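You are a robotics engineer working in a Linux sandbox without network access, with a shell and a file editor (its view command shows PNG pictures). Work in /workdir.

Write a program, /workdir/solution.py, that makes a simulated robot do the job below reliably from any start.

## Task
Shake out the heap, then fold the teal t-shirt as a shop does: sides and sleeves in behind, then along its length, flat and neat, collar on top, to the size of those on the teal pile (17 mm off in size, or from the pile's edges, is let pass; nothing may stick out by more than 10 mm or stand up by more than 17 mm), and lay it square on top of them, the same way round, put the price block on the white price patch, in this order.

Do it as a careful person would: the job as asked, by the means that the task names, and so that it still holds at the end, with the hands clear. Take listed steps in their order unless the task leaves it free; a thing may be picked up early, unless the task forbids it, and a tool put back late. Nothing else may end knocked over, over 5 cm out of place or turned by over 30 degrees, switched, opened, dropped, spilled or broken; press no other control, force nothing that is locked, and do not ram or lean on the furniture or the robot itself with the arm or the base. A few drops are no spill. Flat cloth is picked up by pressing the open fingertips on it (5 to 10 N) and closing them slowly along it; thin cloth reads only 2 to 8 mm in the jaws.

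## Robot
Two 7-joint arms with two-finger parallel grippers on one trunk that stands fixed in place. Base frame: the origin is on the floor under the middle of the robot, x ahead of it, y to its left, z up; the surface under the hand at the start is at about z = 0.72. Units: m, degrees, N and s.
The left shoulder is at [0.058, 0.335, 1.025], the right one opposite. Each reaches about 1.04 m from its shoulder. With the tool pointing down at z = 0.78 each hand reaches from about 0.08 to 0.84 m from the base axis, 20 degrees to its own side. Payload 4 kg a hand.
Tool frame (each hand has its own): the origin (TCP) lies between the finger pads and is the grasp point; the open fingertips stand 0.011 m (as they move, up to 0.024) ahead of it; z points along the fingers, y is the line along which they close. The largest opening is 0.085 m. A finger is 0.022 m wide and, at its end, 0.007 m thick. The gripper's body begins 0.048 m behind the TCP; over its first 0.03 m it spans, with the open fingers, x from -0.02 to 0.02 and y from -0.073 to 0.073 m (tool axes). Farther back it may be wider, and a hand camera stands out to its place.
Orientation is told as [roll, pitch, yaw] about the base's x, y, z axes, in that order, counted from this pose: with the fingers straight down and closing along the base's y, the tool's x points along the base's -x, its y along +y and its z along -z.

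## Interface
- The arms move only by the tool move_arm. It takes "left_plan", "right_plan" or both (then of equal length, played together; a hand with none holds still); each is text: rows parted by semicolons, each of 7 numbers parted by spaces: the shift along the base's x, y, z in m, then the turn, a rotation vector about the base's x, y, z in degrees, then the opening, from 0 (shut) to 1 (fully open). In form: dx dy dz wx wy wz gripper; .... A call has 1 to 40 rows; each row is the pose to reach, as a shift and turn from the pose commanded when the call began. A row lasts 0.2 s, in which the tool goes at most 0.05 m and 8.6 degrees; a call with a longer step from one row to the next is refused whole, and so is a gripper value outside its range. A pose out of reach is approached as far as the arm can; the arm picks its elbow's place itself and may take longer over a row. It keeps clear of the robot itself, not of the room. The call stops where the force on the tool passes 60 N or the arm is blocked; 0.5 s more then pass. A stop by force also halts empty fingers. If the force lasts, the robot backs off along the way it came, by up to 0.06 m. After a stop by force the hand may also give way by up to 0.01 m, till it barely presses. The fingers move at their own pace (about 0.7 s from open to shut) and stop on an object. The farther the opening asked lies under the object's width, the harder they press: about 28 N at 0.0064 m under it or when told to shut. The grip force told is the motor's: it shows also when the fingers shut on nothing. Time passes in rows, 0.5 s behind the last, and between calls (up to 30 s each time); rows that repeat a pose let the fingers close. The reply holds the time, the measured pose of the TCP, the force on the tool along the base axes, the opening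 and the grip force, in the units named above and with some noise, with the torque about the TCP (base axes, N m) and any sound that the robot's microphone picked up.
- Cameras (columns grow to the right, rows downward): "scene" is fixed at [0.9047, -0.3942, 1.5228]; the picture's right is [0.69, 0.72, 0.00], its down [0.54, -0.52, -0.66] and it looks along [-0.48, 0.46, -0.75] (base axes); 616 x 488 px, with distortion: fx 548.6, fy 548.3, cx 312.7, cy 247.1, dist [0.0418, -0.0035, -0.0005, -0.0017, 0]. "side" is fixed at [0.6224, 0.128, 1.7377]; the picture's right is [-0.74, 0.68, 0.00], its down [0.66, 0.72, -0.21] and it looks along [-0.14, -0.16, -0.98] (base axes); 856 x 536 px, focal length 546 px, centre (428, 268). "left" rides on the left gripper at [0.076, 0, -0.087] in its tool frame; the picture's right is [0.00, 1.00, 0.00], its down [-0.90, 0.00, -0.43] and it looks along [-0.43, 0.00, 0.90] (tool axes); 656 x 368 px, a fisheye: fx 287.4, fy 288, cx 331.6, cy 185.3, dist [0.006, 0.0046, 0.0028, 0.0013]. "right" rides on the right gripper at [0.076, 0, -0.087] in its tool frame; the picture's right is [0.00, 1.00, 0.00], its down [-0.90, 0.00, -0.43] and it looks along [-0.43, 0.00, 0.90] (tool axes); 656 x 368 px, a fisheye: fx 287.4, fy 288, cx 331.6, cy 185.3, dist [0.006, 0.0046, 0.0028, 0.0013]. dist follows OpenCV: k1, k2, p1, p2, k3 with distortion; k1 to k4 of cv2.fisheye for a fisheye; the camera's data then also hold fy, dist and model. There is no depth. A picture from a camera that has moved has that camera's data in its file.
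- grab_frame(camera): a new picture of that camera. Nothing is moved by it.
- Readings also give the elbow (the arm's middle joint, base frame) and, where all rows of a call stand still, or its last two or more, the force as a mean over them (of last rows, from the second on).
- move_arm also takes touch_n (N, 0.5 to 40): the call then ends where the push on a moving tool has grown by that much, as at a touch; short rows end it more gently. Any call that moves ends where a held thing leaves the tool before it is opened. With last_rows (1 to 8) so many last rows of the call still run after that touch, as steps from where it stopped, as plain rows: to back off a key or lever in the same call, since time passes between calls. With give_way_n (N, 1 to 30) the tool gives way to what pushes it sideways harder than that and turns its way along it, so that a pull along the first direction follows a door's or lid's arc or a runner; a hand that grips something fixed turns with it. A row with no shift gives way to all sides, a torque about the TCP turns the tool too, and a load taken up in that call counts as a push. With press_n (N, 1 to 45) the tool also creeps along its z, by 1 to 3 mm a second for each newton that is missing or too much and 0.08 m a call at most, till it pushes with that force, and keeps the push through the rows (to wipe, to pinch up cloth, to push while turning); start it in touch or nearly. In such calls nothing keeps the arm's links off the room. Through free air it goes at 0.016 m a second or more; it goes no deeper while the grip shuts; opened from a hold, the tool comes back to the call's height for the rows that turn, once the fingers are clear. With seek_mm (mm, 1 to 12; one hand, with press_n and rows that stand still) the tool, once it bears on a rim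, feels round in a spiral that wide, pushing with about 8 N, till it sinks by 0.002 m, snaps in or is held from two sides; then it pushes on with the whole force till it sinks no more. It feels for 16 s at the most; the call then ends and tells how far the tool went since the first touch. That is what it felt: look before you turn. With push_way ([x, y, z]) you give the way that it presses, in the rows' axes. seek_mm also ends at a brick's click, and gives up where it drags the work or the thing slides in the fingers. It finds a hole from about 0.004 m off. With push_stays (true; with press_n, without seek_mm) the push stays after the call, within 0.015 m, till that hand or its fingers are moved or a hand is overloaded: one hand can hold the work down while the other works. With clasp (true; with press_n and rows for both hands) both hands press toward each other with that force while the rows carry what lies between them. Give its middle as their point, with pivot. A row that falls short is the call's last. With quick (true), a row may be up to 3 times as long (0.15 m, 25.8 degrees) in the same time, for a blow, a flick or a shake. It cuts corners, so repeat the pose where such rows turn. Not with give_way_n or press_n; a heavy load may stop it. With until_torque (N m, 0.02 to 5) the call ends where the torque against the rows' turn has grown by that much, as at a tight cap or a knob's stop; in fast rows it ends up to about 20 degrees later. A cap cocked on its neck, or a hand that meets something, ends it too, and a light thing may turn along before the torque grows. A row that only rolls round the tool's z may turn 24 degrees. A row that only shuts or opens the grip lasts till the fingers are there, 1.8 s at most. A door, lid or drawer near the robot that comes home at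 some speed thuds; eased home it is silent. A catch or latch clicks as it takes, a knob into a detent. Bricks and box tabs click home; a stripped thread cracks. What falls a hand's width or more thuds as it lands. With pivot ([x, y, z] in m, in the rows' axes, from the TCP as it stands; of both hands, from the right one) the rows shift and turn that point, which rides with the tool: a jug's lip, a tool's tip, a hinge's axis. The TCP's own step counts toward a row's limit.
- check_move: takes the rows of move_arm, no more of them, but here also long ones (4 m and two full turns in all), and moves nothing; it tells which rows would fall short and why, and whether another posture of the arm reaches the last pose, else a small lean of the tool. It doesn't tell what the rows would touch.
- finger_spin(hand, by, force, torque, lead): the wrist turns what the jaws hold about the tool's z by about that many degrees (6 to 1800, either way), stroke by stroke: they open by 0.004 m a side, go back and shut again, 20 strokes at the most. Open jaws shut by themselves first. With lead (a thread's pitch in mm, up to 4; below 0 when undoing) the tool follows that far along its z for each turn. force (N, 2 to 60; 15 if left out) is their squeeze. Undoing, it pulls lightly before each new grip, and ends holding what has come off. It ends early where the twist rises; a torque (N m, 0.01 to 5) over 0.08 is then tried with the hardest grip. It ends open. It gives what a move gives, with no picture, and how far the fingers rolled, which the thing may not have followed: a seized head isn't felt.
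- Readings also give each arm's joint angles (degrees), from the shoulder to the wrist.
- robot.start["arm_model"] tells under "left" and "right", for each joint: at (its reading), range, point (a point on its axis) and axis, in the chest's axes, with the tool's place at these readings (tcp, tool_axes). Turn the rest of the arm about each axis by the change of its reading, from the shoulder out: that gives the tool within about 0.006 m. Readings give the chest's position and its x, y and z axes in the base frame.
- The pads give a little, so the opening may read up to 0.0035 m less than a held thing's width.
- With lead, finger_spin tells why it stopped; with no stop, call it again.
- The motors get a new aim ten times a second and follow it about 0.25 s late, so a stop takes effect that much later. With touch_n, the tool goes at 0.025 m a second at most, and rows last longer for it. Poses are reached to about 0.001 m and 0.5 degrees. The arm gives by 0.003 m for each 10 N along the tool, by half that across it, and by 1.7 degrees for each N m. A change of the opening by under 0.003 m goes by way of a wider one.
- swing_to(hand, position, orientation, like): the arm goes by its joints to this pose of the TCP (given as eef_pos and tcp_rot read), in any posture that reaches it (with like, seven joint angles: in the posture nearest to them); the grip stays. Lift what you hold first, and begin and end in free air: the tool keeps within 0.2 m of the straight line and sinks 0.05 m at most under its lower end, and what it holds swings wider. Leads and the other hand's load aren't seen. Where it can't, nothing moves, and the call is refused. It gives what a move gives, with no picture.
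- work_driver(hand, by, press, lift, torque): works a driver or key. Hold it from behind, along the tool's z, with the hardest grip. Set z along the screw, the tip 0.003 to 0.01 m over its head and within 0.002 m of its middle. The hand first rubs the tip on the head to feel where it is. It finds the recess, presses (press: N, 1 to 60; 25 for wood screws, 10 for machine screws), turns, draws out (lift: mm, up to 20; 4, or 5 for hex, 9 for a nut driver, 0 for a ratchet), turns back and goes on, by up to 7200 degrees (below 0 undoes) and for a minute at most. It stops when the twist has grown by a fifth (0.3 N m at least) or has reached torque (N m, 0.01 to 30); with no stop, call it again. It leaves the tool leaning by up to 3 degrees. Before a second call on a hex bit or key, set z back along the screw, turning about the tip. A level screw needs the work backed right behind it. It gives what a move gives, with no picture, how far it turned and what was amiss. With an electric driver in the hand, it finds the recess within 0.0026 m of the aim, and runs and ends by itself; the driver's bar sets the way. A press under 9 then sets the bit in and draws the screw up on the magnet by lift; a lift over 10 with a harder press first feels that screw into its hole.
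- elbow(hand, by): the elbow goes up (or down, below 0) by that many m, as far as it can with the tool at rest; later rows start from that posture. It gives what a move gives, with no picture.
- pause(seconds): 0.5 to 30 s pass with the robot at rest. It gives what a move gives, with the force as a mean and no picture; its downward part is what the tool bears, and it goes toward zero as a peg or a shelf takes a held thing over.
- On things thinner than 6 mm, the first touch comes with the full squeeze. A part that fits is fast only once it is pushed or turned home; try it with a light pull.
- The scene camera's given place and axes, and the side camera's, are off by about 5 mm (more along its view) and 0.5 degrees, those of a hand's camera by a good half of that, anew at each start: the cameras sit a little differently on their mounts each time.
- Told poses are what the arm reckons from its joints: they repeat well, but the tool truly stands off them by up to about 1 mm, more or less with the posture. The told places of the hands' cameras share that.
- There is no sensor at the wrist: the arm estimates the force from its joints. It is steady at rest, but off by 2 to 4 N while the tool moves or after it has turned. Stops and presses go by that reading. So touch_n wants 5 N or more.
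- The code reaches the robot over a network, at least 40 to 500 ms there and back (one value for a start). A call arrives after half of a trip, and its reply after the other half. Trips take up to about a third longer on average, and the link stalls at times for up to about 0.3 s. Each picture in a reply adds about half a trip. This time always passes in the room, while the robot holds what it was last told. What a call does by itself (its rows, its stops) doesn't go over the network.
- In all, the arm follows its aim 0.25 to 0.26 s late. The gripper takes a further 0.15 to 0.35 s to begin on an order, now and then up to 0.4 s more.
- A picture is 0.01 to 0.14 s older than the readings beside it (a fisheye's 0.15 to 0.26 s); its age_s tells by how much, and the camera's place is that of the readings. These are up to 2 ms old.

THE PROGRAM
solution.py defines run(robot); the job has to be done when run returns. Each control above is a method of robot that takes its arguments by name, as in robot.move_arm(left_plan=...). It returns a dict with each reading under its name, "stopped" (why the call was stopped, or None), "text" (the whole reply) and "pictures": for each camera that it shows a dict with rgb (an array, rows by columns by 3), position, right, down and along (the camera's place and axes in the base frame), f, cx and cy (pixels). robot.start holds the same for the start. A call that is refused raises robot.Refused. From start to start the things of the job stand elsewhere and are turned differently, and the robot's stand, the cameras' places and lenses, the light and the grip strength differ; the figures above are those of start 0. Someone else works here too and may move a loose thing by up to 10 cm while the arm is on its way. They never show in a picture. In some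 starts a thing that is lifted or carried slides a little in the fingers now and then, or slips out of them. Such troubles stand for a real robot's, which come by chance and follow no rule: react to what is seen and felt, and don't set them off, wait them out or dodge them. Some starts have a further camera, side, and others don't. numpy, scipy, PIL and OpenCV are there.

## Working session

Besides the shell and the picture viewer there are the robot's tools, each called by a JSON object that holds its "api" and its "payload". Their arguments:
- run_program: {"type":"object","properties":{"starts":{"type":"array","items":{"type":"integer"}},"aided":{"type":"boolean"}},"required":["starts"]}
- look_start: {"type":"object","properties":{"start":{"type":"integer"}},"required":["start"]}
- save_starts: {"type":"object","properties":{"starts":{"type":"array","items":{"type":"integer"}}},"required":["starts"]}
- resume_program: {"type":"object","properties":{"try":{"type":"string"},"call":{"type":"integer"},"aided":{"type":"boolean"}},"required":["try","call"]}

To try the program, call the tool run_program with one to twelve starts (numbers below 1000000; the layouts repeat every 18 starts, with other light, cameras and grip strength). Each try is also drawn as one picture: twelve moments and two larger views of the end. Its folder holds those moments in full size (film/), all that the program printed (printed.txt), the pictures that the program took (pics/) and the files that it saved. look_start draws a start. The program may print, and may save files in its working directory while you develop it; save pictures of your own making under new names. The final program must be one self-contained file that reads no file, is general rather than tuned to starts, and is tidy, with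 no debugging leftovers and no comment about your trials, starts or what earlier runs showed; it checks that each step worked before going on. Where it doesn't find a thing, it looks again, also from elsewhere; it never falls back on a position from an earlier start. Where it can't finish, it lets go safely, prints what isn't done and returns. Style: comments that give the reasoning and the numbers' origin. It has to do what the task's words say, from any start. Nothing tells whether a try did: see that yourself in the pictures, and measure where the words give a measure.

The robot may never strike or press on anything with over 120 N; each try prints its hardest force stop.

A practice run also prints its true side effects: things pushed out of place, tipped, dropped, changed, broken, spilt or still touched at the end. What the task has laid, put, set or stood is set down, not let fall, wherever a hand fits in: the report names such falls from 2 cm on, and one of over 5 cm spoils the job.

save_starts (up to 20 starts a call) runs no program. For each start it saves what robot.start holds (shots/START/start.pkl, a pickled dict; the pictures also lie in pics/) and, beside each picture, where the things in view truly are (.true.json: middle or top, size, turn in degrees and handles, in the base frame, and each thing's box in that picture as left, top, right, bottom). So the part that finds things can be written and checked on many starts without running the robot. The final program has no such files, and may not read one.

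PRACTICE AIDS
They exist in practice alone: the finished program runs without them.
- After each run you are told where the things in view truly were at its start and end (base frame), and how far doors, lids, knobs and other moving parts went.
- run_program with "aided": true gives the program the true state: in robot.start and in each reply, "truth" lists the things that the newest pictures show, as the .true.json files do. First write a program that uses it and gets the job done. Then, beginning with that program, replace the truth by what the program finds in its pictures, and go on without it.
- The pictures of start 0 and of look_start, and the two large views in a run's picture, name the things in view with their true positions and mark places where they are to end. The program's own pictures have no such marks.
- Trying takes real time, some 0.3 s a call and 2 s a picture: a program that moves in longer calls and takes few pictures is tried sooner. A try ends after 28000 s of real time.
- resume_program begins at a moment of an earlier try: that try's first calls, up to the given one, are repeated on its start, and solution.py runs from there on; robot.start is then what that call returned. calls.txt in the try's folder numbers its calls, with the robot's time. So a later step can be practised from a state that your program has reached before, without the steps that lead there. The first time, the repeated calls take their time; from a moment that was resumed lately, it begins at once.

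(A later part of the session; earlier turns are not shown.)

```bash
cd /workdir; ls; ls src dev runs | head -100; cat src/a_motion.py
```

```text
dev
pics
runs
shots
solution.py
src
start0
dev:
base.py
cam.py
e1.py
e2.py
e3.py
e4.py
e5.py
e6.py
kin.py
lg.sh
mock.py
mont.py
pk.py
st.py
tfit.py
tv.py
vis.py
x1.py

runs:
003_start3
004_start3
005_start11
005_start13
005_start2
005_start3
006_start0
006_start1
006_start11
006_start13
006_start2
006_start3
006_start6
006_start8
007_start0
007_start11
007_start13
007_start2
007_start3
007_start6
008_start0
009_start0
010_start0
011_start0
012_start0
013_start0
014_start0
014_start1
014_start13
014_start15
014_start2
014_start3
014_start4
014_start5
014_start6
014_start7
014_start8
014_start9
015_start0
015_start1
015_start13
015_start2
015_start3
015_start4
015_start6
015_start8
016_start0

src:
a_motion.py
b_see.py
c_spread.py
z_dev.py
"""Shake out a t-shirt, fold it, lay it on the pile and set the price block on its patch."""
import cv2
import numpy as np
from scipy import ndimage, optimize
from scipy.spatial.transform import Rotation

HANDS = ("left", "right")
OTHER = {"left": "right", "right": "left"}
SIDE = {"left": 1, "right": -1}
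UP = np.array([0.0, 0.0, 1.0])
TABLE = 0.72
SHOULDER = {h: np.array([0.058, 0.335 * SIDE[h], 1.025]) for h in HANDS}
UPPER_ARM, FOREARM, HAND = 0.421, 0.314, 0.31
REACH = 0.70
FINGERS_DOWN = np.diag([-1.0, 1.0, -1.0])
FULL_OPENING = 0.085


class Setback(Exception):
    """A step has not worked; the text says what was seen or felt."""


def unit(v):
    return np.asarray(v, float) / np.linalg.norm(v)


def heading(degrees):
    return np.array([np.cos(np.radians(degrees)), np.sin(np.radians(degrees))])


def bearing(v):
    return np.degrees(np.arctan2(v[1], v[0]))


def wrap(degrees, period=360):
    return (degrees + period / 2) % period - period / 2


def above(xy, height):
    return np.array([xy[0], xy[1], TABLE + height])


def tool(azimuth, lean, roll=0, bank=0):
    """Tool axes: the fingers lean from straight down toward an azimuth."""
    turn = Rotation.from_euler("ZXY", [azimuth, bank, -lean], degrees=True).as_matrix()
    return turn @ FINGERS_DOWN @ Rotation.from_euler("z", 180 + roll, degrees=True).as_matrix()


def tip_ahead(opening):
    return 0.024 - 0.057 + np.sqrt(0.057 ** 2 - (opening * FULL_OPENING / 2 - 0.006) ** 2)


def tips_at(point, axes, opening=0.0):
    """The pose that brings the fingertips' lowest edge to a point."""
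    edge = -0.011 * np.clip(axes[2, 0] / 0.15, -1, 1) * axes[:, 0]
    return np.asarray(point) - tip_ahead(opening) * axes[:, 2] - edge, axes, opening


def wrist_distance(hand, pose):
    return np.linalg.norm(pose[0] - HAND * pose[1][:, 2] - SHOULDER[hand])


def reach(hand, point, opening=0.0, lean=0, azimuth=None):
    """The pose with the fingertips at a point that leans least."""
    if azimuth is None:
        azimuth = bearing(point - SHOULDER[hand])
    for angle in np.arange(lean, 100):
        pose = tips_at(point, tool(azimuth, angle), opening)
        if wrist_distance(hand, pose) < REACH:
            return pose
    raise Setback("a place is out of the %s arm's reach" % hand)


def elbow_up_joints(hand, pose):
    """Joint angles for a pose with the elbow straight above the line from shoulder to wrist."""
    wrist = pose[0] - HAND * pose[1][:, 2] - SHOULDER[hand]
    span, way = np.linalg.norm(wrist), unit(wrist)
    along = (UPPER_ARM ** 2 - FOREARM ** 2 + span ** 2) / (2 * span)
    elbow = along * way + np.sqrt(UPPER_ARM ** 2 - along ** 2) * unit(UP - way * way[2])
    frame, angles = np.eye(3), []
    for link in (elbow, wrist - elbow, pose[1][:, 2]):
        local = frame.T @ unit(link)
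        angles += [bearing(local), np.degrees(np.arccos(local[2]))]
        frame = frame @ Rotation.from_euler("ZY", angles[-2:], degrees=True).as_matrix()
    angles.append(bearing(-frame.T @ pose[1][:, 0]))
    s = SIDE[hand]
    return np.array(angles) * [-s, 1, s, 1, s, 1, s]


class Arms:
    """Moves the hands through absolute poses (TCP, axes, opening) and keeps the last readings."""

    def __init__(self, robot):
        self.robot = robot
        self.last = robot.start
        self.opening = {h: min(1.0, self.width(h) / FULL_OPENING) for h in HANDS}

    def pose(self, hand):
        turn = Rotation.from_euler("xyz", self.last[hand + "_tcp_rot"], degrees=True)
        return np.array(self.last[hand + "_eef_pos"]), turn.as_matrix() @ FINGERS_DOWN, self.opening[hand]

    def tips(self, hand):
        tcp, axes, opening = self.pose(hand)
        return tcp - tips_at(np.zeros(3), axes, opening)[0]

    def shifted(self, hand, shift=(0, 0, 0), opening=None):
        tcp, axes, now = self.pose(hand)
        return tcp + shift, axes, now if opening is None else opening

    def width(self, hand):
        return self.last[hand + "_width"]

    def holds(self, hand):
        return self.width(hand) > 0.0005

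    def check_hold(self, *hands):
        for hand in hands:
            if not self.holds(hand):
                raise Setback("the %s hand holds nothing" % hand)

    def look(self, camera):
        return self.robot.grab_frame(camera=camera)["pictures"][camera]

    def wait(self, seconds):
        self.last = self.robot.pause(seconds=seconds)

    def swing(self, hand, pose):
        angles = Rotation.from_matrix(pose[1] @ FINGERS_DOWN).as_euler("xyz", degrees=True)
        self.last = self.robot.swing_to(hand=hand, position=pose[0].tolist(), orientation=angles.tolist(),
                                        like=elbow_up_joints(hand, pose).tolist())

    def move(self, *steps, speed=0.24, **options):
        """Each step gives a pose for one or both hands, and may give its least "rows" or own "speed"."""
        now = {h: self.pose(h) for h in HANDS if any(h in step for step in steps)}
        rows = []
        for step in steps:
            goal = {h: step.get(h, now[h]) for h in now}
            turn = {h: Rotation.from_matrix(goal[h][1] @ now[h][1].T).as_rotvec() for h in now}
            count = int(np.ceil(max(
                step.get("rows", 1),
                *(np.linalg.norm(goal[h][0] - now[h][0]) / (0.2 * step.get("speed", speed)) for h in now),
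                *(np.degrees(np.linalg.norm(turn[h])) / 8 for h in now))))
            for part in np.arange(1, count + 1) / count:
                rows.append({h: (now[h][0] + part * (goal[h][0] - now[h][0]),
                                 Rotation.from_rotvec(part * turn[h]).as_matrix() @ now[h][1],
                                 now[h][2] + part * (goal[h][2] - now[h][2])) for h in now})
            now = goal
        for first in range(0, len(rows), 40):
            batch = rows[first:first + 40]
            plans = {h + "_plan": "; ".join(self.row_text(h, row[h]) for row in batch) for h in now}
            self.last = self.robot.move_arm(**plans, **options)
            self.opening.update({h: batch[-1][h][2] for h in now})
            if self.last["stopped"]:
                if "touch_n" in options:
                    return
                raise Setback("a move was stopped: %s" % self.last["stopped"])

    def row_text(self, hand, pose):
        tcp, axes, _ = self.pose(hand)
        turn = Rotation.from_matrix(pose[1] @ axes.T).as_rotvec(degrees=True)
        return " ".join("%.5f" % v for v in (*(pose[0] - tcp), *turn, np.clip(pose[2], 0, 1)))
```

```bash
cd /workdir; cat src/b_see.py src/c_spread.py src/z_dev.py
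```

```text
CELL = 0.001
MAP_CORNER = np.array([0.40, -0.45])
MAP = MAP_CORNER + CELL * np.moveaxis(np.indices((800, 950)), 0, -1)


def project(picture, points):
    """Pixels of base-frame points in a hand camera's picture (OpenCV's fisheye model)."""
    offset = np.asarray(points) - picture["position"]
    x, y, z = (offset @ np.asarray(picture[axis]) for axis in ("right", "down", "along"))
    radius = np.hypot(x, y) + 1e-12
    angle = np.arctan2(radius, z)
    scale = angle * np.polyval([*picture["dist"][::-1], 1], angle ** 2) / radius
    return np.stack([picture["f"] * x * scale + picture["cx"], picture["fy"] * y * scale + picture["cy"]], -1)


def sample(picture, points):
    """The colours that a picture shows at a grid of points; black outside it."""
    pixels = project(picture, points).astype(np.float32)
    return cv2.remap(np.asarray(picture["rgb"], np.float32), pixels, None, cv2.INTER_LINEAR)


def level(grid, z):
    return np.concatenate([grid, np.full(grid.shape[:-1] + (1,), z)], -1)


def blur(image, sigma):
    return cv2.GaussianBlur(image.astype(np.float32), (0, 0), sigma)


def is_teal(colours):
    r, g, b = np.moveaxis(blur(colours, 1), -1, 0)
    return (g - r > 0.1 * (g + r) + 3) & (b - r > 0.08 * (b + r) + 3) & (b < 1.5 * g)


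def disc(radius):
    return cv2.getStructuringElement(cv2.MORPH_ELLIPSE, (2 * radius + 1,) * 2)


def opened(mask, radius):
    return cv2.morphologyEx(mask.astype(np.uint8), cv2.MORPH_OPEN, disc(radius)) > 0


def closed(mask, radius):
    return cv2.morphologyEx(mask.astype(np.uint8), cv2.MORPH_CLOSE, disc(radius)) > 0


def blobs(mask, least):
    """The connected parts of a mask with at least so many cells, largest first."""
    labels, _ = ndimage.label(mask)
    sizes = np.bincount(labels.ravel())[1:]
    return [labels == 1 + i for i in np.argsort(-sizes) if sizes[i] >= least]


def outline(mask):
    contours, _ = cv2.findContours(mask.astype(np.uint8), cv2.RETR_EXTERNAL, cv2.CHAIN_APPROX_NONE)
    return MAP_CORNER + CELL * max(contours, key=len)[:, 0, ::-1]


def filled(polygon):
    cells = np.round((np.asarray(polygon) - MAP_CORNER) / CELL).astype(np.int32)[:, ::-1]
    return cv2.fillPoly(np.zeros(MAP.shape[:2], np.uint8), [cells], 1) > 0


def shirt_mask(picture, height=0.005):
    mask = opened(is_teal(sample(picture, level(MAP, TABLE + height))), 3) & (MAP[..., 1] > -0.125)
    parts = blobs(ndimage.binary_fill_holes(mask), 8000)
    if not parts:
        raise Setback("the shirt is not to be seen")
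    return parts[0]


def upright_grid(picture, centre, half_width, below, over):
    """A grid of points round a centre in the upright plane that faces the camera."""
    across = np.append(heading(bearing(centre - picture["position"]) + 90), 0)
    z, s = np.meshgrid(np.arange(-below, over, CELL), np.arange(-half_width, half_width, CELL), indexing="ij")
    return centre + z[..., None] * UP + s[..., None] * across


def lowest_tip(picture, holder):
    """The lowest cloth that hangs under a hand, as if it hung as far away as that hand."""
    grid = upright_grid(picture, holder, 0.15, 0.58, -0.2)
    parts = blobs(opened(is_teal(sample(picture, grid)), 2), 500)
    if not parts:
        return None
    points = grid[parts[0]]
    return points[points[:, 2] < points[:, 2].min() + 0.003].mean(0)


def tip_in_depth(first, second, tip):
    """Slides a tip along the first picture's ray till the second shows the same cloth round it."""
    ray = unit(tip - first["position"])

    def mismatch(point):
        grid = upright_grid(first, point, 0.025, 0.015, 0.025)
        a, b = (blur(is_teal(sample(p, grid)), 2) for p in (first, second))
        return np.mean((a - b) ** 2)

    return min((tip + d * ray for d in np.arange(-0.12, 0.12, 0.002)), key=mismatch)


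# Half of the flat shirt's outline, as (from the hem, from the middle line), measured in pictures.
HALF_SHIRT = np.array([(0.0, 0.0), (0.0, 0.157), (0.23, 0.154), (0.219, 0.198), (0.298, 0.247),
                       (0.373, 0.137), (0.403, 0.062), (0.415, 0.052), (0.402, 0.028), (0.399, 0.0)])
SHIRT = np.vstack([HALF_SHIRT, HALF_SHIRT[-2:0:-1] * [1, -1]])
SHIRT_LENGTH = 0.415
PRINT_PLACE = np.array([0.266, 0.0])


def along_polygon(corners, step=0.005):
    return np.vstack([np.linspace(a, b, int(np.linalg.norm(b - a) / step) + 1, endpoint=False)
                      for a, b in zip(corners, np.roll(corners, -1, 0))])


class Frame:
    """A place and a heading on the table: coordinates are (ahead, to the left)."""

    def __init__(self, origin, angle):
        self.origin, self.angle = np.asarray(origin, float), wrap(angle)
        self.axes = np.array([heading(angle), heading(angle + 90)])

    def world(self, local):
        return self.origin + np.asarray(local) @ self.axes

    def local(self, world):
        return (np.asarray(world) - self.origin) @ self.axes.T


def at_places(field, places):
    return ndimage.map_coordinates(field, np.moveaxis((places - MAP_CORNER) / CELL, -1, 0), order=1, mode="nearest")


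def fit_shirt(mask):
    """Lays the outline of collar, shoulders and sleeves on a mask: its frame, and the share that fits."""
    gap = np.where(mask, ndimage.distance_transform_edt(mask), -ndimage.distance_transform_edt(~mask)) * CELL
    edge = along_polygon(SHIRT)
    edge = edge[edge[:, 0] > 0.12]
    shoulders = edge[:, 0] > 0.365
    weight = np.where(shoulders, 3.0, 1.0)

    def misses(x):
        return at_places(gap, Frame(x[:2], x[2]).world(edge - PRINT_PLACE))

    def cost(miss, scale):
        return np.minimum(np.abs(miss), scale) @ weight

    centres = MAP[::8, ::8][gap[::8, ::8] > min(0.02, gap.max() / 2)]
    guesses = []
    for angle in range(0, 360, 6):
        costs = cost(at_places(gap, centres[:, None] + Frame((0, 0), angle).world(edge - PRINT_PLACE)), 0.02)
        guesses.append((costs.min(), *centres[costs.argmin()], angle))
    fits = [optimize.least_squares(lambda x: misses(x) * np.sqrt(weight), guess[1:], loss="cauchy", f_scale=0.005,
                                   x_scale=[0.01, 0.01, 3], diff_step=1e-3).x for guess in sorted(guesses)[:5]]
    best = min(fits, key=lambda x: cost(misses(x), 0.01))
    frame = Frame(Frame(best[:2], best[2]).world(-PRINT_PLACE), best[2])
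    return frame, np.mean(np.abs(misses(best))[shoulders] < 0.006)


def print_mask(colours, mask):
    """The print: the part of the shirt that is not teal."""
    return opened(~is_teal(colours) & ndimage.binary_erosion(mask, iterations=4), 2)


def rest_pose(hand):
    return reach(hand, np.array([0.60, 0.21 * SIDE[hand], 1.08]), 1.0, 25)


def overview(arms):
    arms.move({"left": tips_at([0.70, 0.14, 1.08], tool(0, 25), 1.0)})
    return arms.look("left")


def pinch(arms, grips, opening=0.42):
    """Presses the open fingertips on the cloth at {hand: (place, axes)} and shuts them slowly."""
    def at(height, gap):
        return {h: tips_at(above(xy, height), axes, gap) for h, (xy, axes) in grips.items()}

    arms.move(at(0.10, opening), at(0.015, opening), {**at(0, opening), "rows": 2},
              at(0, opening * 0.5), at(0, 0), at(0.004, 0), at(0.012, 0))
    arms.check_hold(*grips)


def pinch_tip(arms, hand, place):
    pinch(arms, {hand: (place, reach(hand, above(place, 0), lean=10)[1])})


def hang_pose(hand):
    return reach(hand, np.array([0.76, 0.12, 1.41]), lean=45)


def level_hand(hand, target, back, aside=0.0, rise=0.0, opening=0.7):
    """The TCP so far short of a target, with the fingers level and pointing away from the shoulder."""
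    azimuth = bearing(target - SHOULDER[hand])
    tcp = target + np.append(aside * heading(azimuth + 90) - back * heading(azimuth), rise)
    return tcp, tool(bearing(tcp - SHOULDER[hand]), 90), opening


def take_lowest_tip(arms, holder):
    """Hangs the shirt from one hand and grips its lowest tip with the other; returns their distance."""
    hand = OTHER[holder]
    top = hang_pose(holder)[0]
    arms.move({holder: hang_pose(holder), hand: level_hand(hand, top, 0.2, rise=-0.42)})
    arms.check_hold(holder)
    arms.wait(1.0)
    tip = lowest_tip(arms.look(hand), top)
    if tip is None:
        raise Setback("no cloth hangs under the %s hand" % holder)
    pictures = []
    for aside in (0.07 * SIDE[hand], -0.02 * SIDE[hand]):
        arms.move({hand: level_hand(hand, tip, 0.17, aside, -0.06)})
        pictures.append(arms.look(hand))
    tip = lowest_tip(pictures[1], top)
    if tip is None:
        raise Setback("no cloth hangs under the %s hand" % holder)
    tip = tip_in_depth(pictures[1], pictures[0], tip)
    note("tip", tip.round(3))  # DEV
    arms.move({hand: level_hand(hand, tip, 0.07, rise=-0.02)}, {hand: level_hand(hand, tip, 0.0, rise=-0.02)},
              {hand: level_hand(hand, tip, 0.0, rise=0.008), "rows": 2},
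              {hand: level_hand(hand, tip, 0.0, rise=0.008, opening=0.0)})
    arms.check_hold(hand, holder)
    return np.linalg.norm(arms.tips(holder) - arms.pose(hand)[0])


def both(places, shift, height, leans=(0, 0), opening=0.0):
    return {h: reach(h, above(xy + shift, height), opening, lean) for h, xy, lean in zip(HANDS, places, leans)}


def shake(arms, way):
    """Two quick flicks of both hands."""
    out = {h: arms.shifted(h, way) for h in HANDS}
    back = {h: arms.shifted(h) for h in HANDS}
    arms.move(out, back, out, back, back, speed=0.7, quick=True)
    arms.check_hold(*HANDS)


def lay_diagonal(arms, span):
    near = np.array([0.54, -0.03])
    places = (near + 0.96 * span * heading(63), near)
    away = heading(-27)
    arms.move({"left": reach("left", np.array([0.82, 0.28, 1.28]), lean=45),
               "right": reach("right", np.array([0.70, 0.0, 1.0]), lean=60)},
              both(places, 0.15 * away, 0.38, (45, 30)))
    shake(arms, 0.08 * UP)
    arms.move(both(places, 0.33 * away, 0.34, (45, 30)), both(places, 0.31 * away, 0.28, (45, 30)),
              both(places, 0.04 * away, 0.05, (30, 20)), both(places, 0, 0.02, (30, 20)))
    arms.check_hold(*HANDS)
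    arms.move({"left": arms.shifted("left", opening=0.5)}, {"left": arms.shifted("left", (-0.03, 0.02, 0.02), 0.5)},
              {"left": arms.shifted("left", (-0.03, 0.0, 0.2), 0.5)})
    return places


def lay_side(arms, side):
    hem = np.array([0.54, 0.115 + 0.15 * side])
    places = (hem + 0.29 * heading(8 * side), hem)
    way = heading(94 * side)
    run = 0.50 if side > 0 else 0.44
    arms.move(both(places, -run * way, 0.50, (35, 45 if side > 0 else 85)))
    arms.move(both(places, -(run - 0.01) * way, 0.44, (35, 45 if side > 0 else 85)), both(places, -0.15 * way, 0.15, (30, 55)))
    arms.look("left"); arms.look("right")  # DEV
    arms.move(both(places, -0.03 * way, 0.05, (30, 50 if side > 0 else 30)), both(places, 0, 0.02, (30, 50 if side > 0 else 30)))
    arms.check_hold(*HANDS)
    w = np.append(way, 0)
    arms.move(*({h: arms.shifted(h, s, 0.4) for h in HANDS} for s in (0 * w, 0.03 * w - 0.005 * UP, 0.03 * w + 0.15 * UP)))


def main(robot):
    arms = Arms(robot)
    for hand in HANDS:
        arms.swing(hand, rest_pose(hand))
    mask = shirt_mask(overview(arms))
    rim, middle = outline(mask), MAP[mask].mean(0)
    tip = rim[np.argmax(np.linalg.norm(rim - middle, axis=1))]
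    pinch_tip(arms, "left", tip + 0.01 * unit(middle - tip))
    arms.move({"left": arms.shifted("left", 0.15 * UP)})
    span = take_lowest_tip(arms, "left")
    note("span", span)
    places = lay_diagonal(arms, span)
    mask = shirt_mask(overview(arms))
    rim = outline(mask)
    way = heading(-55)
    tip = rim[np.argmax(rim @ way)]
    pinch_tip(arms, "left", tip - 0.014 * way)
    places = (np.array([0.85, 0.08]), np.array([0.57, 0.0]))
    arms.move(both(places, 0, 0.52, (52, 50)))
    shake(arms, 0.08 * UP)
    arms.look("left"); arms.look("right"); arms.look("scene")  # DEV
    side = 1 if variant(robot, 2) else -1
    note("side", side)
    lay_side(arms, side)
    arms.move({"right": reach("right", np.array([0.52, -0.1, 0.9]), 1.0, 40)}, {"right": rest_pose("right")})
    overview(arms)
    arms.move({"left": arms.shifted("left", (0, 0.1, 0))})
    arms.look("left")
import time, builtins, os
T0 = time.time()
def note(*a):
    with open('log.txt','a') as f: builtins.print(*a,file=f)
def variant(robot,n):
    if 'VARIANT' in os.environ: return int(os.environ['VARIANT'])%n
    return int(round(robot.start['left_eef_pos'][0]*1e4)+round(robot.start['right_eef_pos'][1]*1e4))%n
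class Spy:
    def __init__(s,robot): s.r=robot; s.start=robot.start; s.Refused=robot.Refused; s.n=0
    def __getattr__(s,name):
        f=getattr(s.r,name)
        def call(**k):
            import traceback
            who='/'.join(fr.name for fr in traceback.extract_stack()[:-1] if fr.name in globals() and fr.name not in ('run','main'))
            r=f(**k); s.n+=1
            if name=='grab_frame':
                t=[o for o in r.get('truth') or [] if o['name']=='teal t-shirt']
                note('#%d look %s %s'%(s.n,k['camera'],who),*[(o['own_corners'],'neck',o['neck'],'top',o['top_z'],'open',o['lies_open']) for o in t])
            elif name!='check_move':
                note('#%d %s %s real %.0f t %.1f'%(s.n,name[:5],who,time.time()-T0,r['t']),'STOP '+str(r['stopped']) if r['stopped'] else '',
                  *['| %s %s w%.1f g%.0f F%s'%(h[0],np.round(r[h+'_eef_pos'],3).tolist(),r[h+'_width']*1e3,r[h+'_gripper_force'],np.round(r[h+'_force']).astype(int).tolist()) for h in HANDS],'@',*[(r[h+'_elbow'],r[h+'_joint angles']) for h in HANDS])
                if r['stopped']: note(r['text'][:300])
            return r
        return call
def run(robot):
    import traceback,warnings; warnings.simplefilter('ignore')
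    try: main(Spy(robot))
    except Exception as e: note(traceback.format_exc()); builtins.print('ERR',repr(e)[:200])
```

```bash
cd /workdir; cat dev/e6.py; cat dev/mock.py; cat dev/tv.py dev/pk.py dev/st.py dev/tfit.py
```

```text
def tuck(a,tg,s,over,back):
    pinch(a,tg,op=0.42)
    S=lambda d,z,g=0:{h:(tcp((xy[0],xy[1]+s*d),TZ+z,R,g),R,g) for h,(xy,R) in tg.items()}
    a.go(S(-0.03,0.06),S(-0.11,0.15),S(-back,0.16),{**S(-back+0.03,0.135),'speed':0.15},{**S(over-0.08,0.055),'speed':0.15},{**S(over-0.025,0.03),'speed':0.15},{**S(over-0.012,0.012),'speed':0.1},tag='tuck')
    a.look('side')
    a.go(S(over-0.008,0.012,0.25),{**S(over-0.003,0.012,0.25),'n':3},{**S(over+0.03,0.011,0.25),'n':3},S(over+0.03,0.1,0.25))
def view(a):
    a.go({'left':at('left',[0.66,0.22,1.05],25,1),'right':at('right',[0.55,-0.08,1.0],25,1)}); return cloth(stereo(a,'left',0.7,0.15,1.03))
def main(robot):
    a=Arms(robot); mock=home(a); yc=0.127
    a.go({'left':([0.8,0.25,0.9],tool(0,20),0.42),'right':([0.52,0.05,0.9],tool(5,20),0.42)})
    tuck(a,{'left':((0.84,yc+0.092),tool(-4,30)),'right':((0.53,yc+0.092),tool(12,45))},1,0.03,0.19)
    P=view(a); e=lambda x,f:f(P[abs(P[:,0]-x)<0.01,1]) if not mock else f([0.06,0.25])
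    print('edges',[(x,e(x,np.min),e(x,np.max)) for x in (0.535,0.6,0.7,0.8,0.84)])
    a.go({'left':([0.8,0.1,0.9],tool(0,30),0.42),'right':([0.52,0.0,0.9],tool(5,20),0.42)})
    tuck(a,{'left':((0.84,e(0.83,np.max)-0.19),tool(-4,30)),'right':((0.535,e(0.545,np.max)-0.19),tool(12,30))},-1,0.0,0.22)
    P=view(a); print('edges',[(x,e(x,np.min),e(x,np.max)) for x in (0.535,0.6,0.7,0.8,0.84)])
    x=P[:,0].max()-0.225 if not mock else 0.68; yl,yr=e(x,np.max)-0.022,e(x,np.min)+0.022
    RL=lambda t:ori(t,-14,90); RR=lambda t,l=14:ori(t,l,90)
    a.go({'left':([0.62,0.25,0.95],RL(0),0.55),'right':([0.6,0.0,0.95],RR(0),0.55)})
    pinch(a,{'left':((x,yl),RL(0)),'right':((x,yr),RR(0))},op=0.55)
    w=(yl-yr)/2
    def S(x,y,z,t,g=0,l=(-24,0)):
        o={}
        for h,R in (('left',ori(t,l[0],90)),('right',ori(t,l[1],90))): o[h]=(np.array([x,y+SG[h]*w,z])-0.02*R[:,2],R,g)
        return o
    ym=(yl+yr)/2
    a.go(S(x,ym,0.85,0,l=(-14,14)),S(x,ym,1.02,20,l=(-14,14))); a.look('scene'); a.look('left')
    x0,y=0.652,-0.254
    a.go(S(0.78,-0.1,1.05,40),S(x0+0.28,y,1.03,64,l=(-45,0)),{'n':3},S(x0+0.28,y,0.95,64,l=(-45,0))); a.look('left')
    a.go(S(x0+0.15,y,0.88,50,l=(-30,0)),S(x0+0.03,y,0.815,45),S(x0,y,0.79,45),speed=0.15); a.look('left')
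    a.go({**S(x0-0.003,y,0.793,45,0.3),'n':2},{**S(x0-0.006,y,0.793,45,0.3),'n':2},{**S(x0-0.045,y,0.793,45,0.3),'n':4},S(x0-0.06,y,0.9,45,0.3))
    a.go({'left':at('left',[0.62,0.1,0.95],50,1)},{'right':([0.68,-0.25,1.0],tool(0,25),1)}); stereo(a,'right',0.75,-0.24,0.98)
    a.go({'left':at('left',[0.66,-0.02,0.8],70,1)}); a.look('left')
    a.log('end')
import sys; sys.path.insert(0,'/workdir/dev')
from kin import *
import json,runpy,os
def spheres(h,q,w=0.5):
    p,R,P,A=fk(h,q); S=[]
    for a,b,r in ((P[1],P[3],0.05),(P[3],P[5],0.047),(P[5],p-0.11*R[:,2],0.044)):
        for t in np.linspace(0,1,12): S.append([*(a*(1-t)+b*t),r])
    for l,r in (([0.076,0,-0.1],0.028),([0.06,0.03,-0.17],0.02),([0.06,-0.03,-0.17],0.02),([0,0.04+0.013*w,-0.065],0.022),([0,-0.04-0.013*w,-0.065],0.022),([0,0.005+0.042*w,0.005],0.013),([0,-0.005-0.042*w,0.005],0.013),([0,0.015+0.04*w,-0.025],0.016),([0,-0.015-0.04*w,-0.025],0.016)):
        S.append([*(p+R@l),r])
    return np.array(S)
def gap(A,B): return (np.linalg.norm(A[:,None,:3]-B[None,:,:3],axis=2)-A[:,None,3]-B[None,:,3]).min()
class Mock:
    class Refused(Exception): pass
    def __init__(s,n=3,verbose=False):
        s.start=pickle.load(open(f'/workdir/shots/{n}/start.pkl','rb')); s.start['truth']=json.load(open(f'/workdir/shots/{n}/pics/000_side.true.json'))['things']
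        s.q={h:np.array(s.start[h+'_joint angles']) for h in HANDS}; s.g={h:1 for h in HANDS}; s.t=0; s.n=0; s.verbose=verbose
    def reply(s):
        s.n+=1; r=dict(s.start); r['t']=s.t
        for h in HANDS:
            p,R,P,A=fk(h,s.q[h]); r[h+'_eef_pos']=p.round(4).tolist(); r[h+'_tcp_rot']=Rot.from_matrix(R@R0.T).as_euler('xyz',degrees=True).round(1).tolist()
            r[h+'_joint angles']=s.q[h].round(1).tolist(); r[h+'_width']=max(0.003,s.g[h]*0.085); r[h+'_elbow']=P[3].round(3).tolist()
        return r
    def grab_frame(s,camera): return s.reply()
    def pause(s,seconds): s.t+=seconds; return s.reply()
    def elbow(s,hand,by): return s.reply()
    def swing_to(s,hand,position,orientation,like):
        s.q[hand]=solve(hand,like,np.array(position),rpy(*orientation)); s.t+=5; return s.reply()
    def move_arm(s,left_plan=None,right_plan=None,**kw):
        rows={h:np.array([[float(v) for v in r.split()] for r in t.split(';')]) for h,t in zip(HANDS,(left_plan,right_plan)) if t}
        N=len(next(iter(rows.values()))); assert all(len(r)==N for r in rows.values()) and N<=40
        z={h:fk(h,s.q[h])[:2] for h in HANDS}; w={}; k=3 if kw.get('quick') else 1
        def note(key,v,lim):
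            if v<lim: w[key]=round(float(min(w.get(key,9e9),v)),3)
        for i in range(N):
            for h,r in rows.items():
                pr=r[i-1] if i else np.zeros(7)
                assert np.linalg.norm(r[i,:3]-pr[:3])<=0.05*k and np.degrees((Rot.from_rotvec(r[i,3:6],degrees=True)*Rot.from_rotvec(pr[3:6],degrees=True).inv()).magnitude())<=8.6*k,'long step'
                p=z[h][0]+r[i,:3]; q=solve(h,s.q[h],p,Rot.from_rotvec(r[i,3:6],degrees=True).as_matrix()@z[h][1]); s.g[h]=r[i,6]
                note(h+' jump',-np.abs(q-s.q[h]).max(),-20*k); s.q[h]=q
                note(h+' short',-np.linalg.norm(fk(h,q)[0]-p),-0.002); lim=np.array(AM[h]['range']); m=np.minimum(q-lim[:,0],lim[:,1]-q)
                note(h+' joint%d'%(m.argmin()+1),m.min(),5)
            L,Rr=(spheres(h,s.q[h],s.g[h]) for h in HANDS)
            note('arms',gap(L,Rr),0.04); note('wall',(0.505-L[:,1]-L[:,3]).min(),0.03)
            note('post',(np.hypot(np.maximum(0,0.72-Rr[:,0]),np.maximum(0,Rr[:,1]+0.39))-Rr[:,3]).min(),0.03)
        s.t+=0.2*N+0.5; s.trace=getattr(s,'trace',[])+['%d:%.1f/%.1f'%(s.n+1,s.g['left'],s.g['right'])]
        import traceback
        if w or s.verbose: builtins.print('call',s.n+1,[f'{f.name}:{f.lineno}' for f in traceback.extract_stack()[-4:-2]],'rows',N,w,{h:s.q[h].round().astype(int).tolist() for h in rows})
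        return s.reply()
if __name__=='__main__':
    import warnings; warnings.simplefilter('ignore')
    os.makedirs('/tmp/mock',exist_ok=True); os.chdir('/tmp/mock'); open('log.txt','w'); m=Mock(int(sys.argv[1]) if len(sys.argv)>1 else 3)
    g={'__name__':'sol'}; exec(compile(open('/workdir/solution.py').read(),'solution.py','exec'),g)
    if len(sys.argv)>2: exec(open(sys.argv[2]).read(),g)
    g.get('main',g['run'])(m); builtins.print('mock ok, t',m.t,'calls',m.n,*[t for i,t in enumerate(m.trace) if not i or t.split(':')[1]!=m.trace[i-1].split(':')[1]])
import sys,glob; sys.path.insert(0,'/workdir/dev')
from cam import *
# tv.py cols files...   (prefix r: raw)
o=[]; k=dict(x0=0.46,x1=1.02,y0=-0.15,y1=0.45,res=0.00125); cols=int(sys.argv[1])
for f in sys.argv[2:]:
    if f.startswith('r:'):
        im=cv2.imread(f[2:])[...,::-1]; h,w=im.shape[:2]; s=max(448/h,480/w)*0.85; im=cv2.resize(im,None,fx=s,fy=s,interpolation=cv2.INTER_CUBIC); x=(im.shape[1]-480)//2; im=im[:448,max(x,0):max(x,0)+480]; im=np.pad(im,((0,448-im.shape[0]),(0,480-im.shape[1]),(0,0))).copy()
    elif f.startswith('p:'):
        kk=dict(x0=0.6,x1=0.936,y0=-0.42,y1=-0.06,res=0.00075); im=grid(top(load(f[2:]),z=0.78,**kk),**kk)[:448,:480].copy()
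    else: im=grid(top(load(f),z=0.725,**k),**k)[:448,:480].copy()
    cv2.putText(im,f.replace('runs/','').replace('pics/','').replace('.png',''),(60,440),0,0.45,(255,255,255)); o.append(im)
o+=[o[0]*0]*(-len(o)%cols)
cv2.imwrite('/workdir/pics/m.png',np.vstack([np.hstack(o[i:i+cols]) for i in range(0,len(o),cols)])[...,::-1])
import sys,glob,re
# pk.py run idx... : the idx-th pictures that the program took, for every start of a run
for d in sorted(glob.glob('/workdir/runs/%s*'%sys.argv[1]),key=lambda s:int(s.split('start')[1])):
    P=[p for p in sorted(glob.glob(d+'/pics/*.png')) if not p.split('/')[-1].startswith('000')]
    for i in sys.argv[2:]:
        pre,_,k=i.rpartition(':')
        if -len(P)<=int(k)<len(P): print((pre+':' if pre else '')+P[int(k)].replace('/workdir/',''))
import sys; sys.path.insert(0,'/workdir/dev')
from cam import *
def height(cs,k,z0=0.71,z1=0.79,dz=0.001,win=5):
    zs=np.arange(z0,z1,dz); V=[]
    cs=[dict(c,rgb=np.log(c['rgb'].astype(np.float32).sum(2)+30)) for c in cs]
    G=lambda a,s:cv2.GaussianBlur(a,(0,0),s)
    for z in zs:
        I=[]
        for c in cs:
            a=top(c,z=z,**k); a=G(a,0.8)-G(a,4); I.append(a/np.sqrt(G(a*a,win)+1e-5))
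        V.append(G(np.var(I,0),win))
    V=np.array(V); return zs[V.argmin(0)],V.min(0)
def show(files,k,base):
    cs=[load(f) for f in files]; H,q=height(cs,k,0.71,base+0.08)
    im=grid(top(cs[0],z=base+0.015,**k),**k)[...,::-1]
    h=cv2.applyColorMap(np.clip((H-base+0.005)/0.065*255,0,255).astype(np.uint8),cv2.COLORMAP_TURBO)
    for r in range(20,H.shape[0],30):
        for c in range(10,H.shape[1]-20,30): cv2.putText(h,'%d'%round((H[r,c]-base)*1000),(c-8,r+4),0,0.35,(0,0,0))
    return np.hstack([im,h])
if __name__=='__main__':
    x,y,base=map(float,sys.argv[1:4])
    cv2.imwrite('/workdir/pics/h.png',show(sys.argv[4:],dict(x0=x-0.17,x1=x+0.17,y0=y-0.15,y1=y+0.15,res=0.0007),base))
import sys,glob,time; sys.path.insert(0,'/workdir/dev'); sys.path.insert(0,'/workdir')
from cam import load
from solution import *
o=[]
for f in sys.argv[1:]:
    p=load(f); t=time.time(); m=shirt_mask(p); fr,q=fit_shirt(m); col=sample(p,level(MAP,0.725)); pm=print_mask(col,m); T=filled(fr.world(SHIRT))
    print(f,fr.origin.round(3),round(fr.angle,1),'q %.2f'%q,'print',pm.sum(),fr.local(MAP[pm].mean(0)).round(3) if pm.any() else '','iou %.2f'%((T&m).sum()/(T|m).sum()),'%.1fs'%(time.time()-t))
    im=col.astype(np.uint8); im[T&~ndimage.binary_erosion(T,iterations=2)]=(255,0,0); im[m&~ndimage.binary_erosion(m)]=(255,255,255)
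    o.append(cv2.resize(im[60:620,290:900][::-1,::-1,::-1],(480,440),interpolation=cv2.INTER_AREA))
o+=[o[0]*0]*(-len(o)%4)
cv2.imwrite('/workdir/pics/m.png',np.vstack([np.hstack(o[i:i+4]) for i in range(0,len(o),4)]))
```

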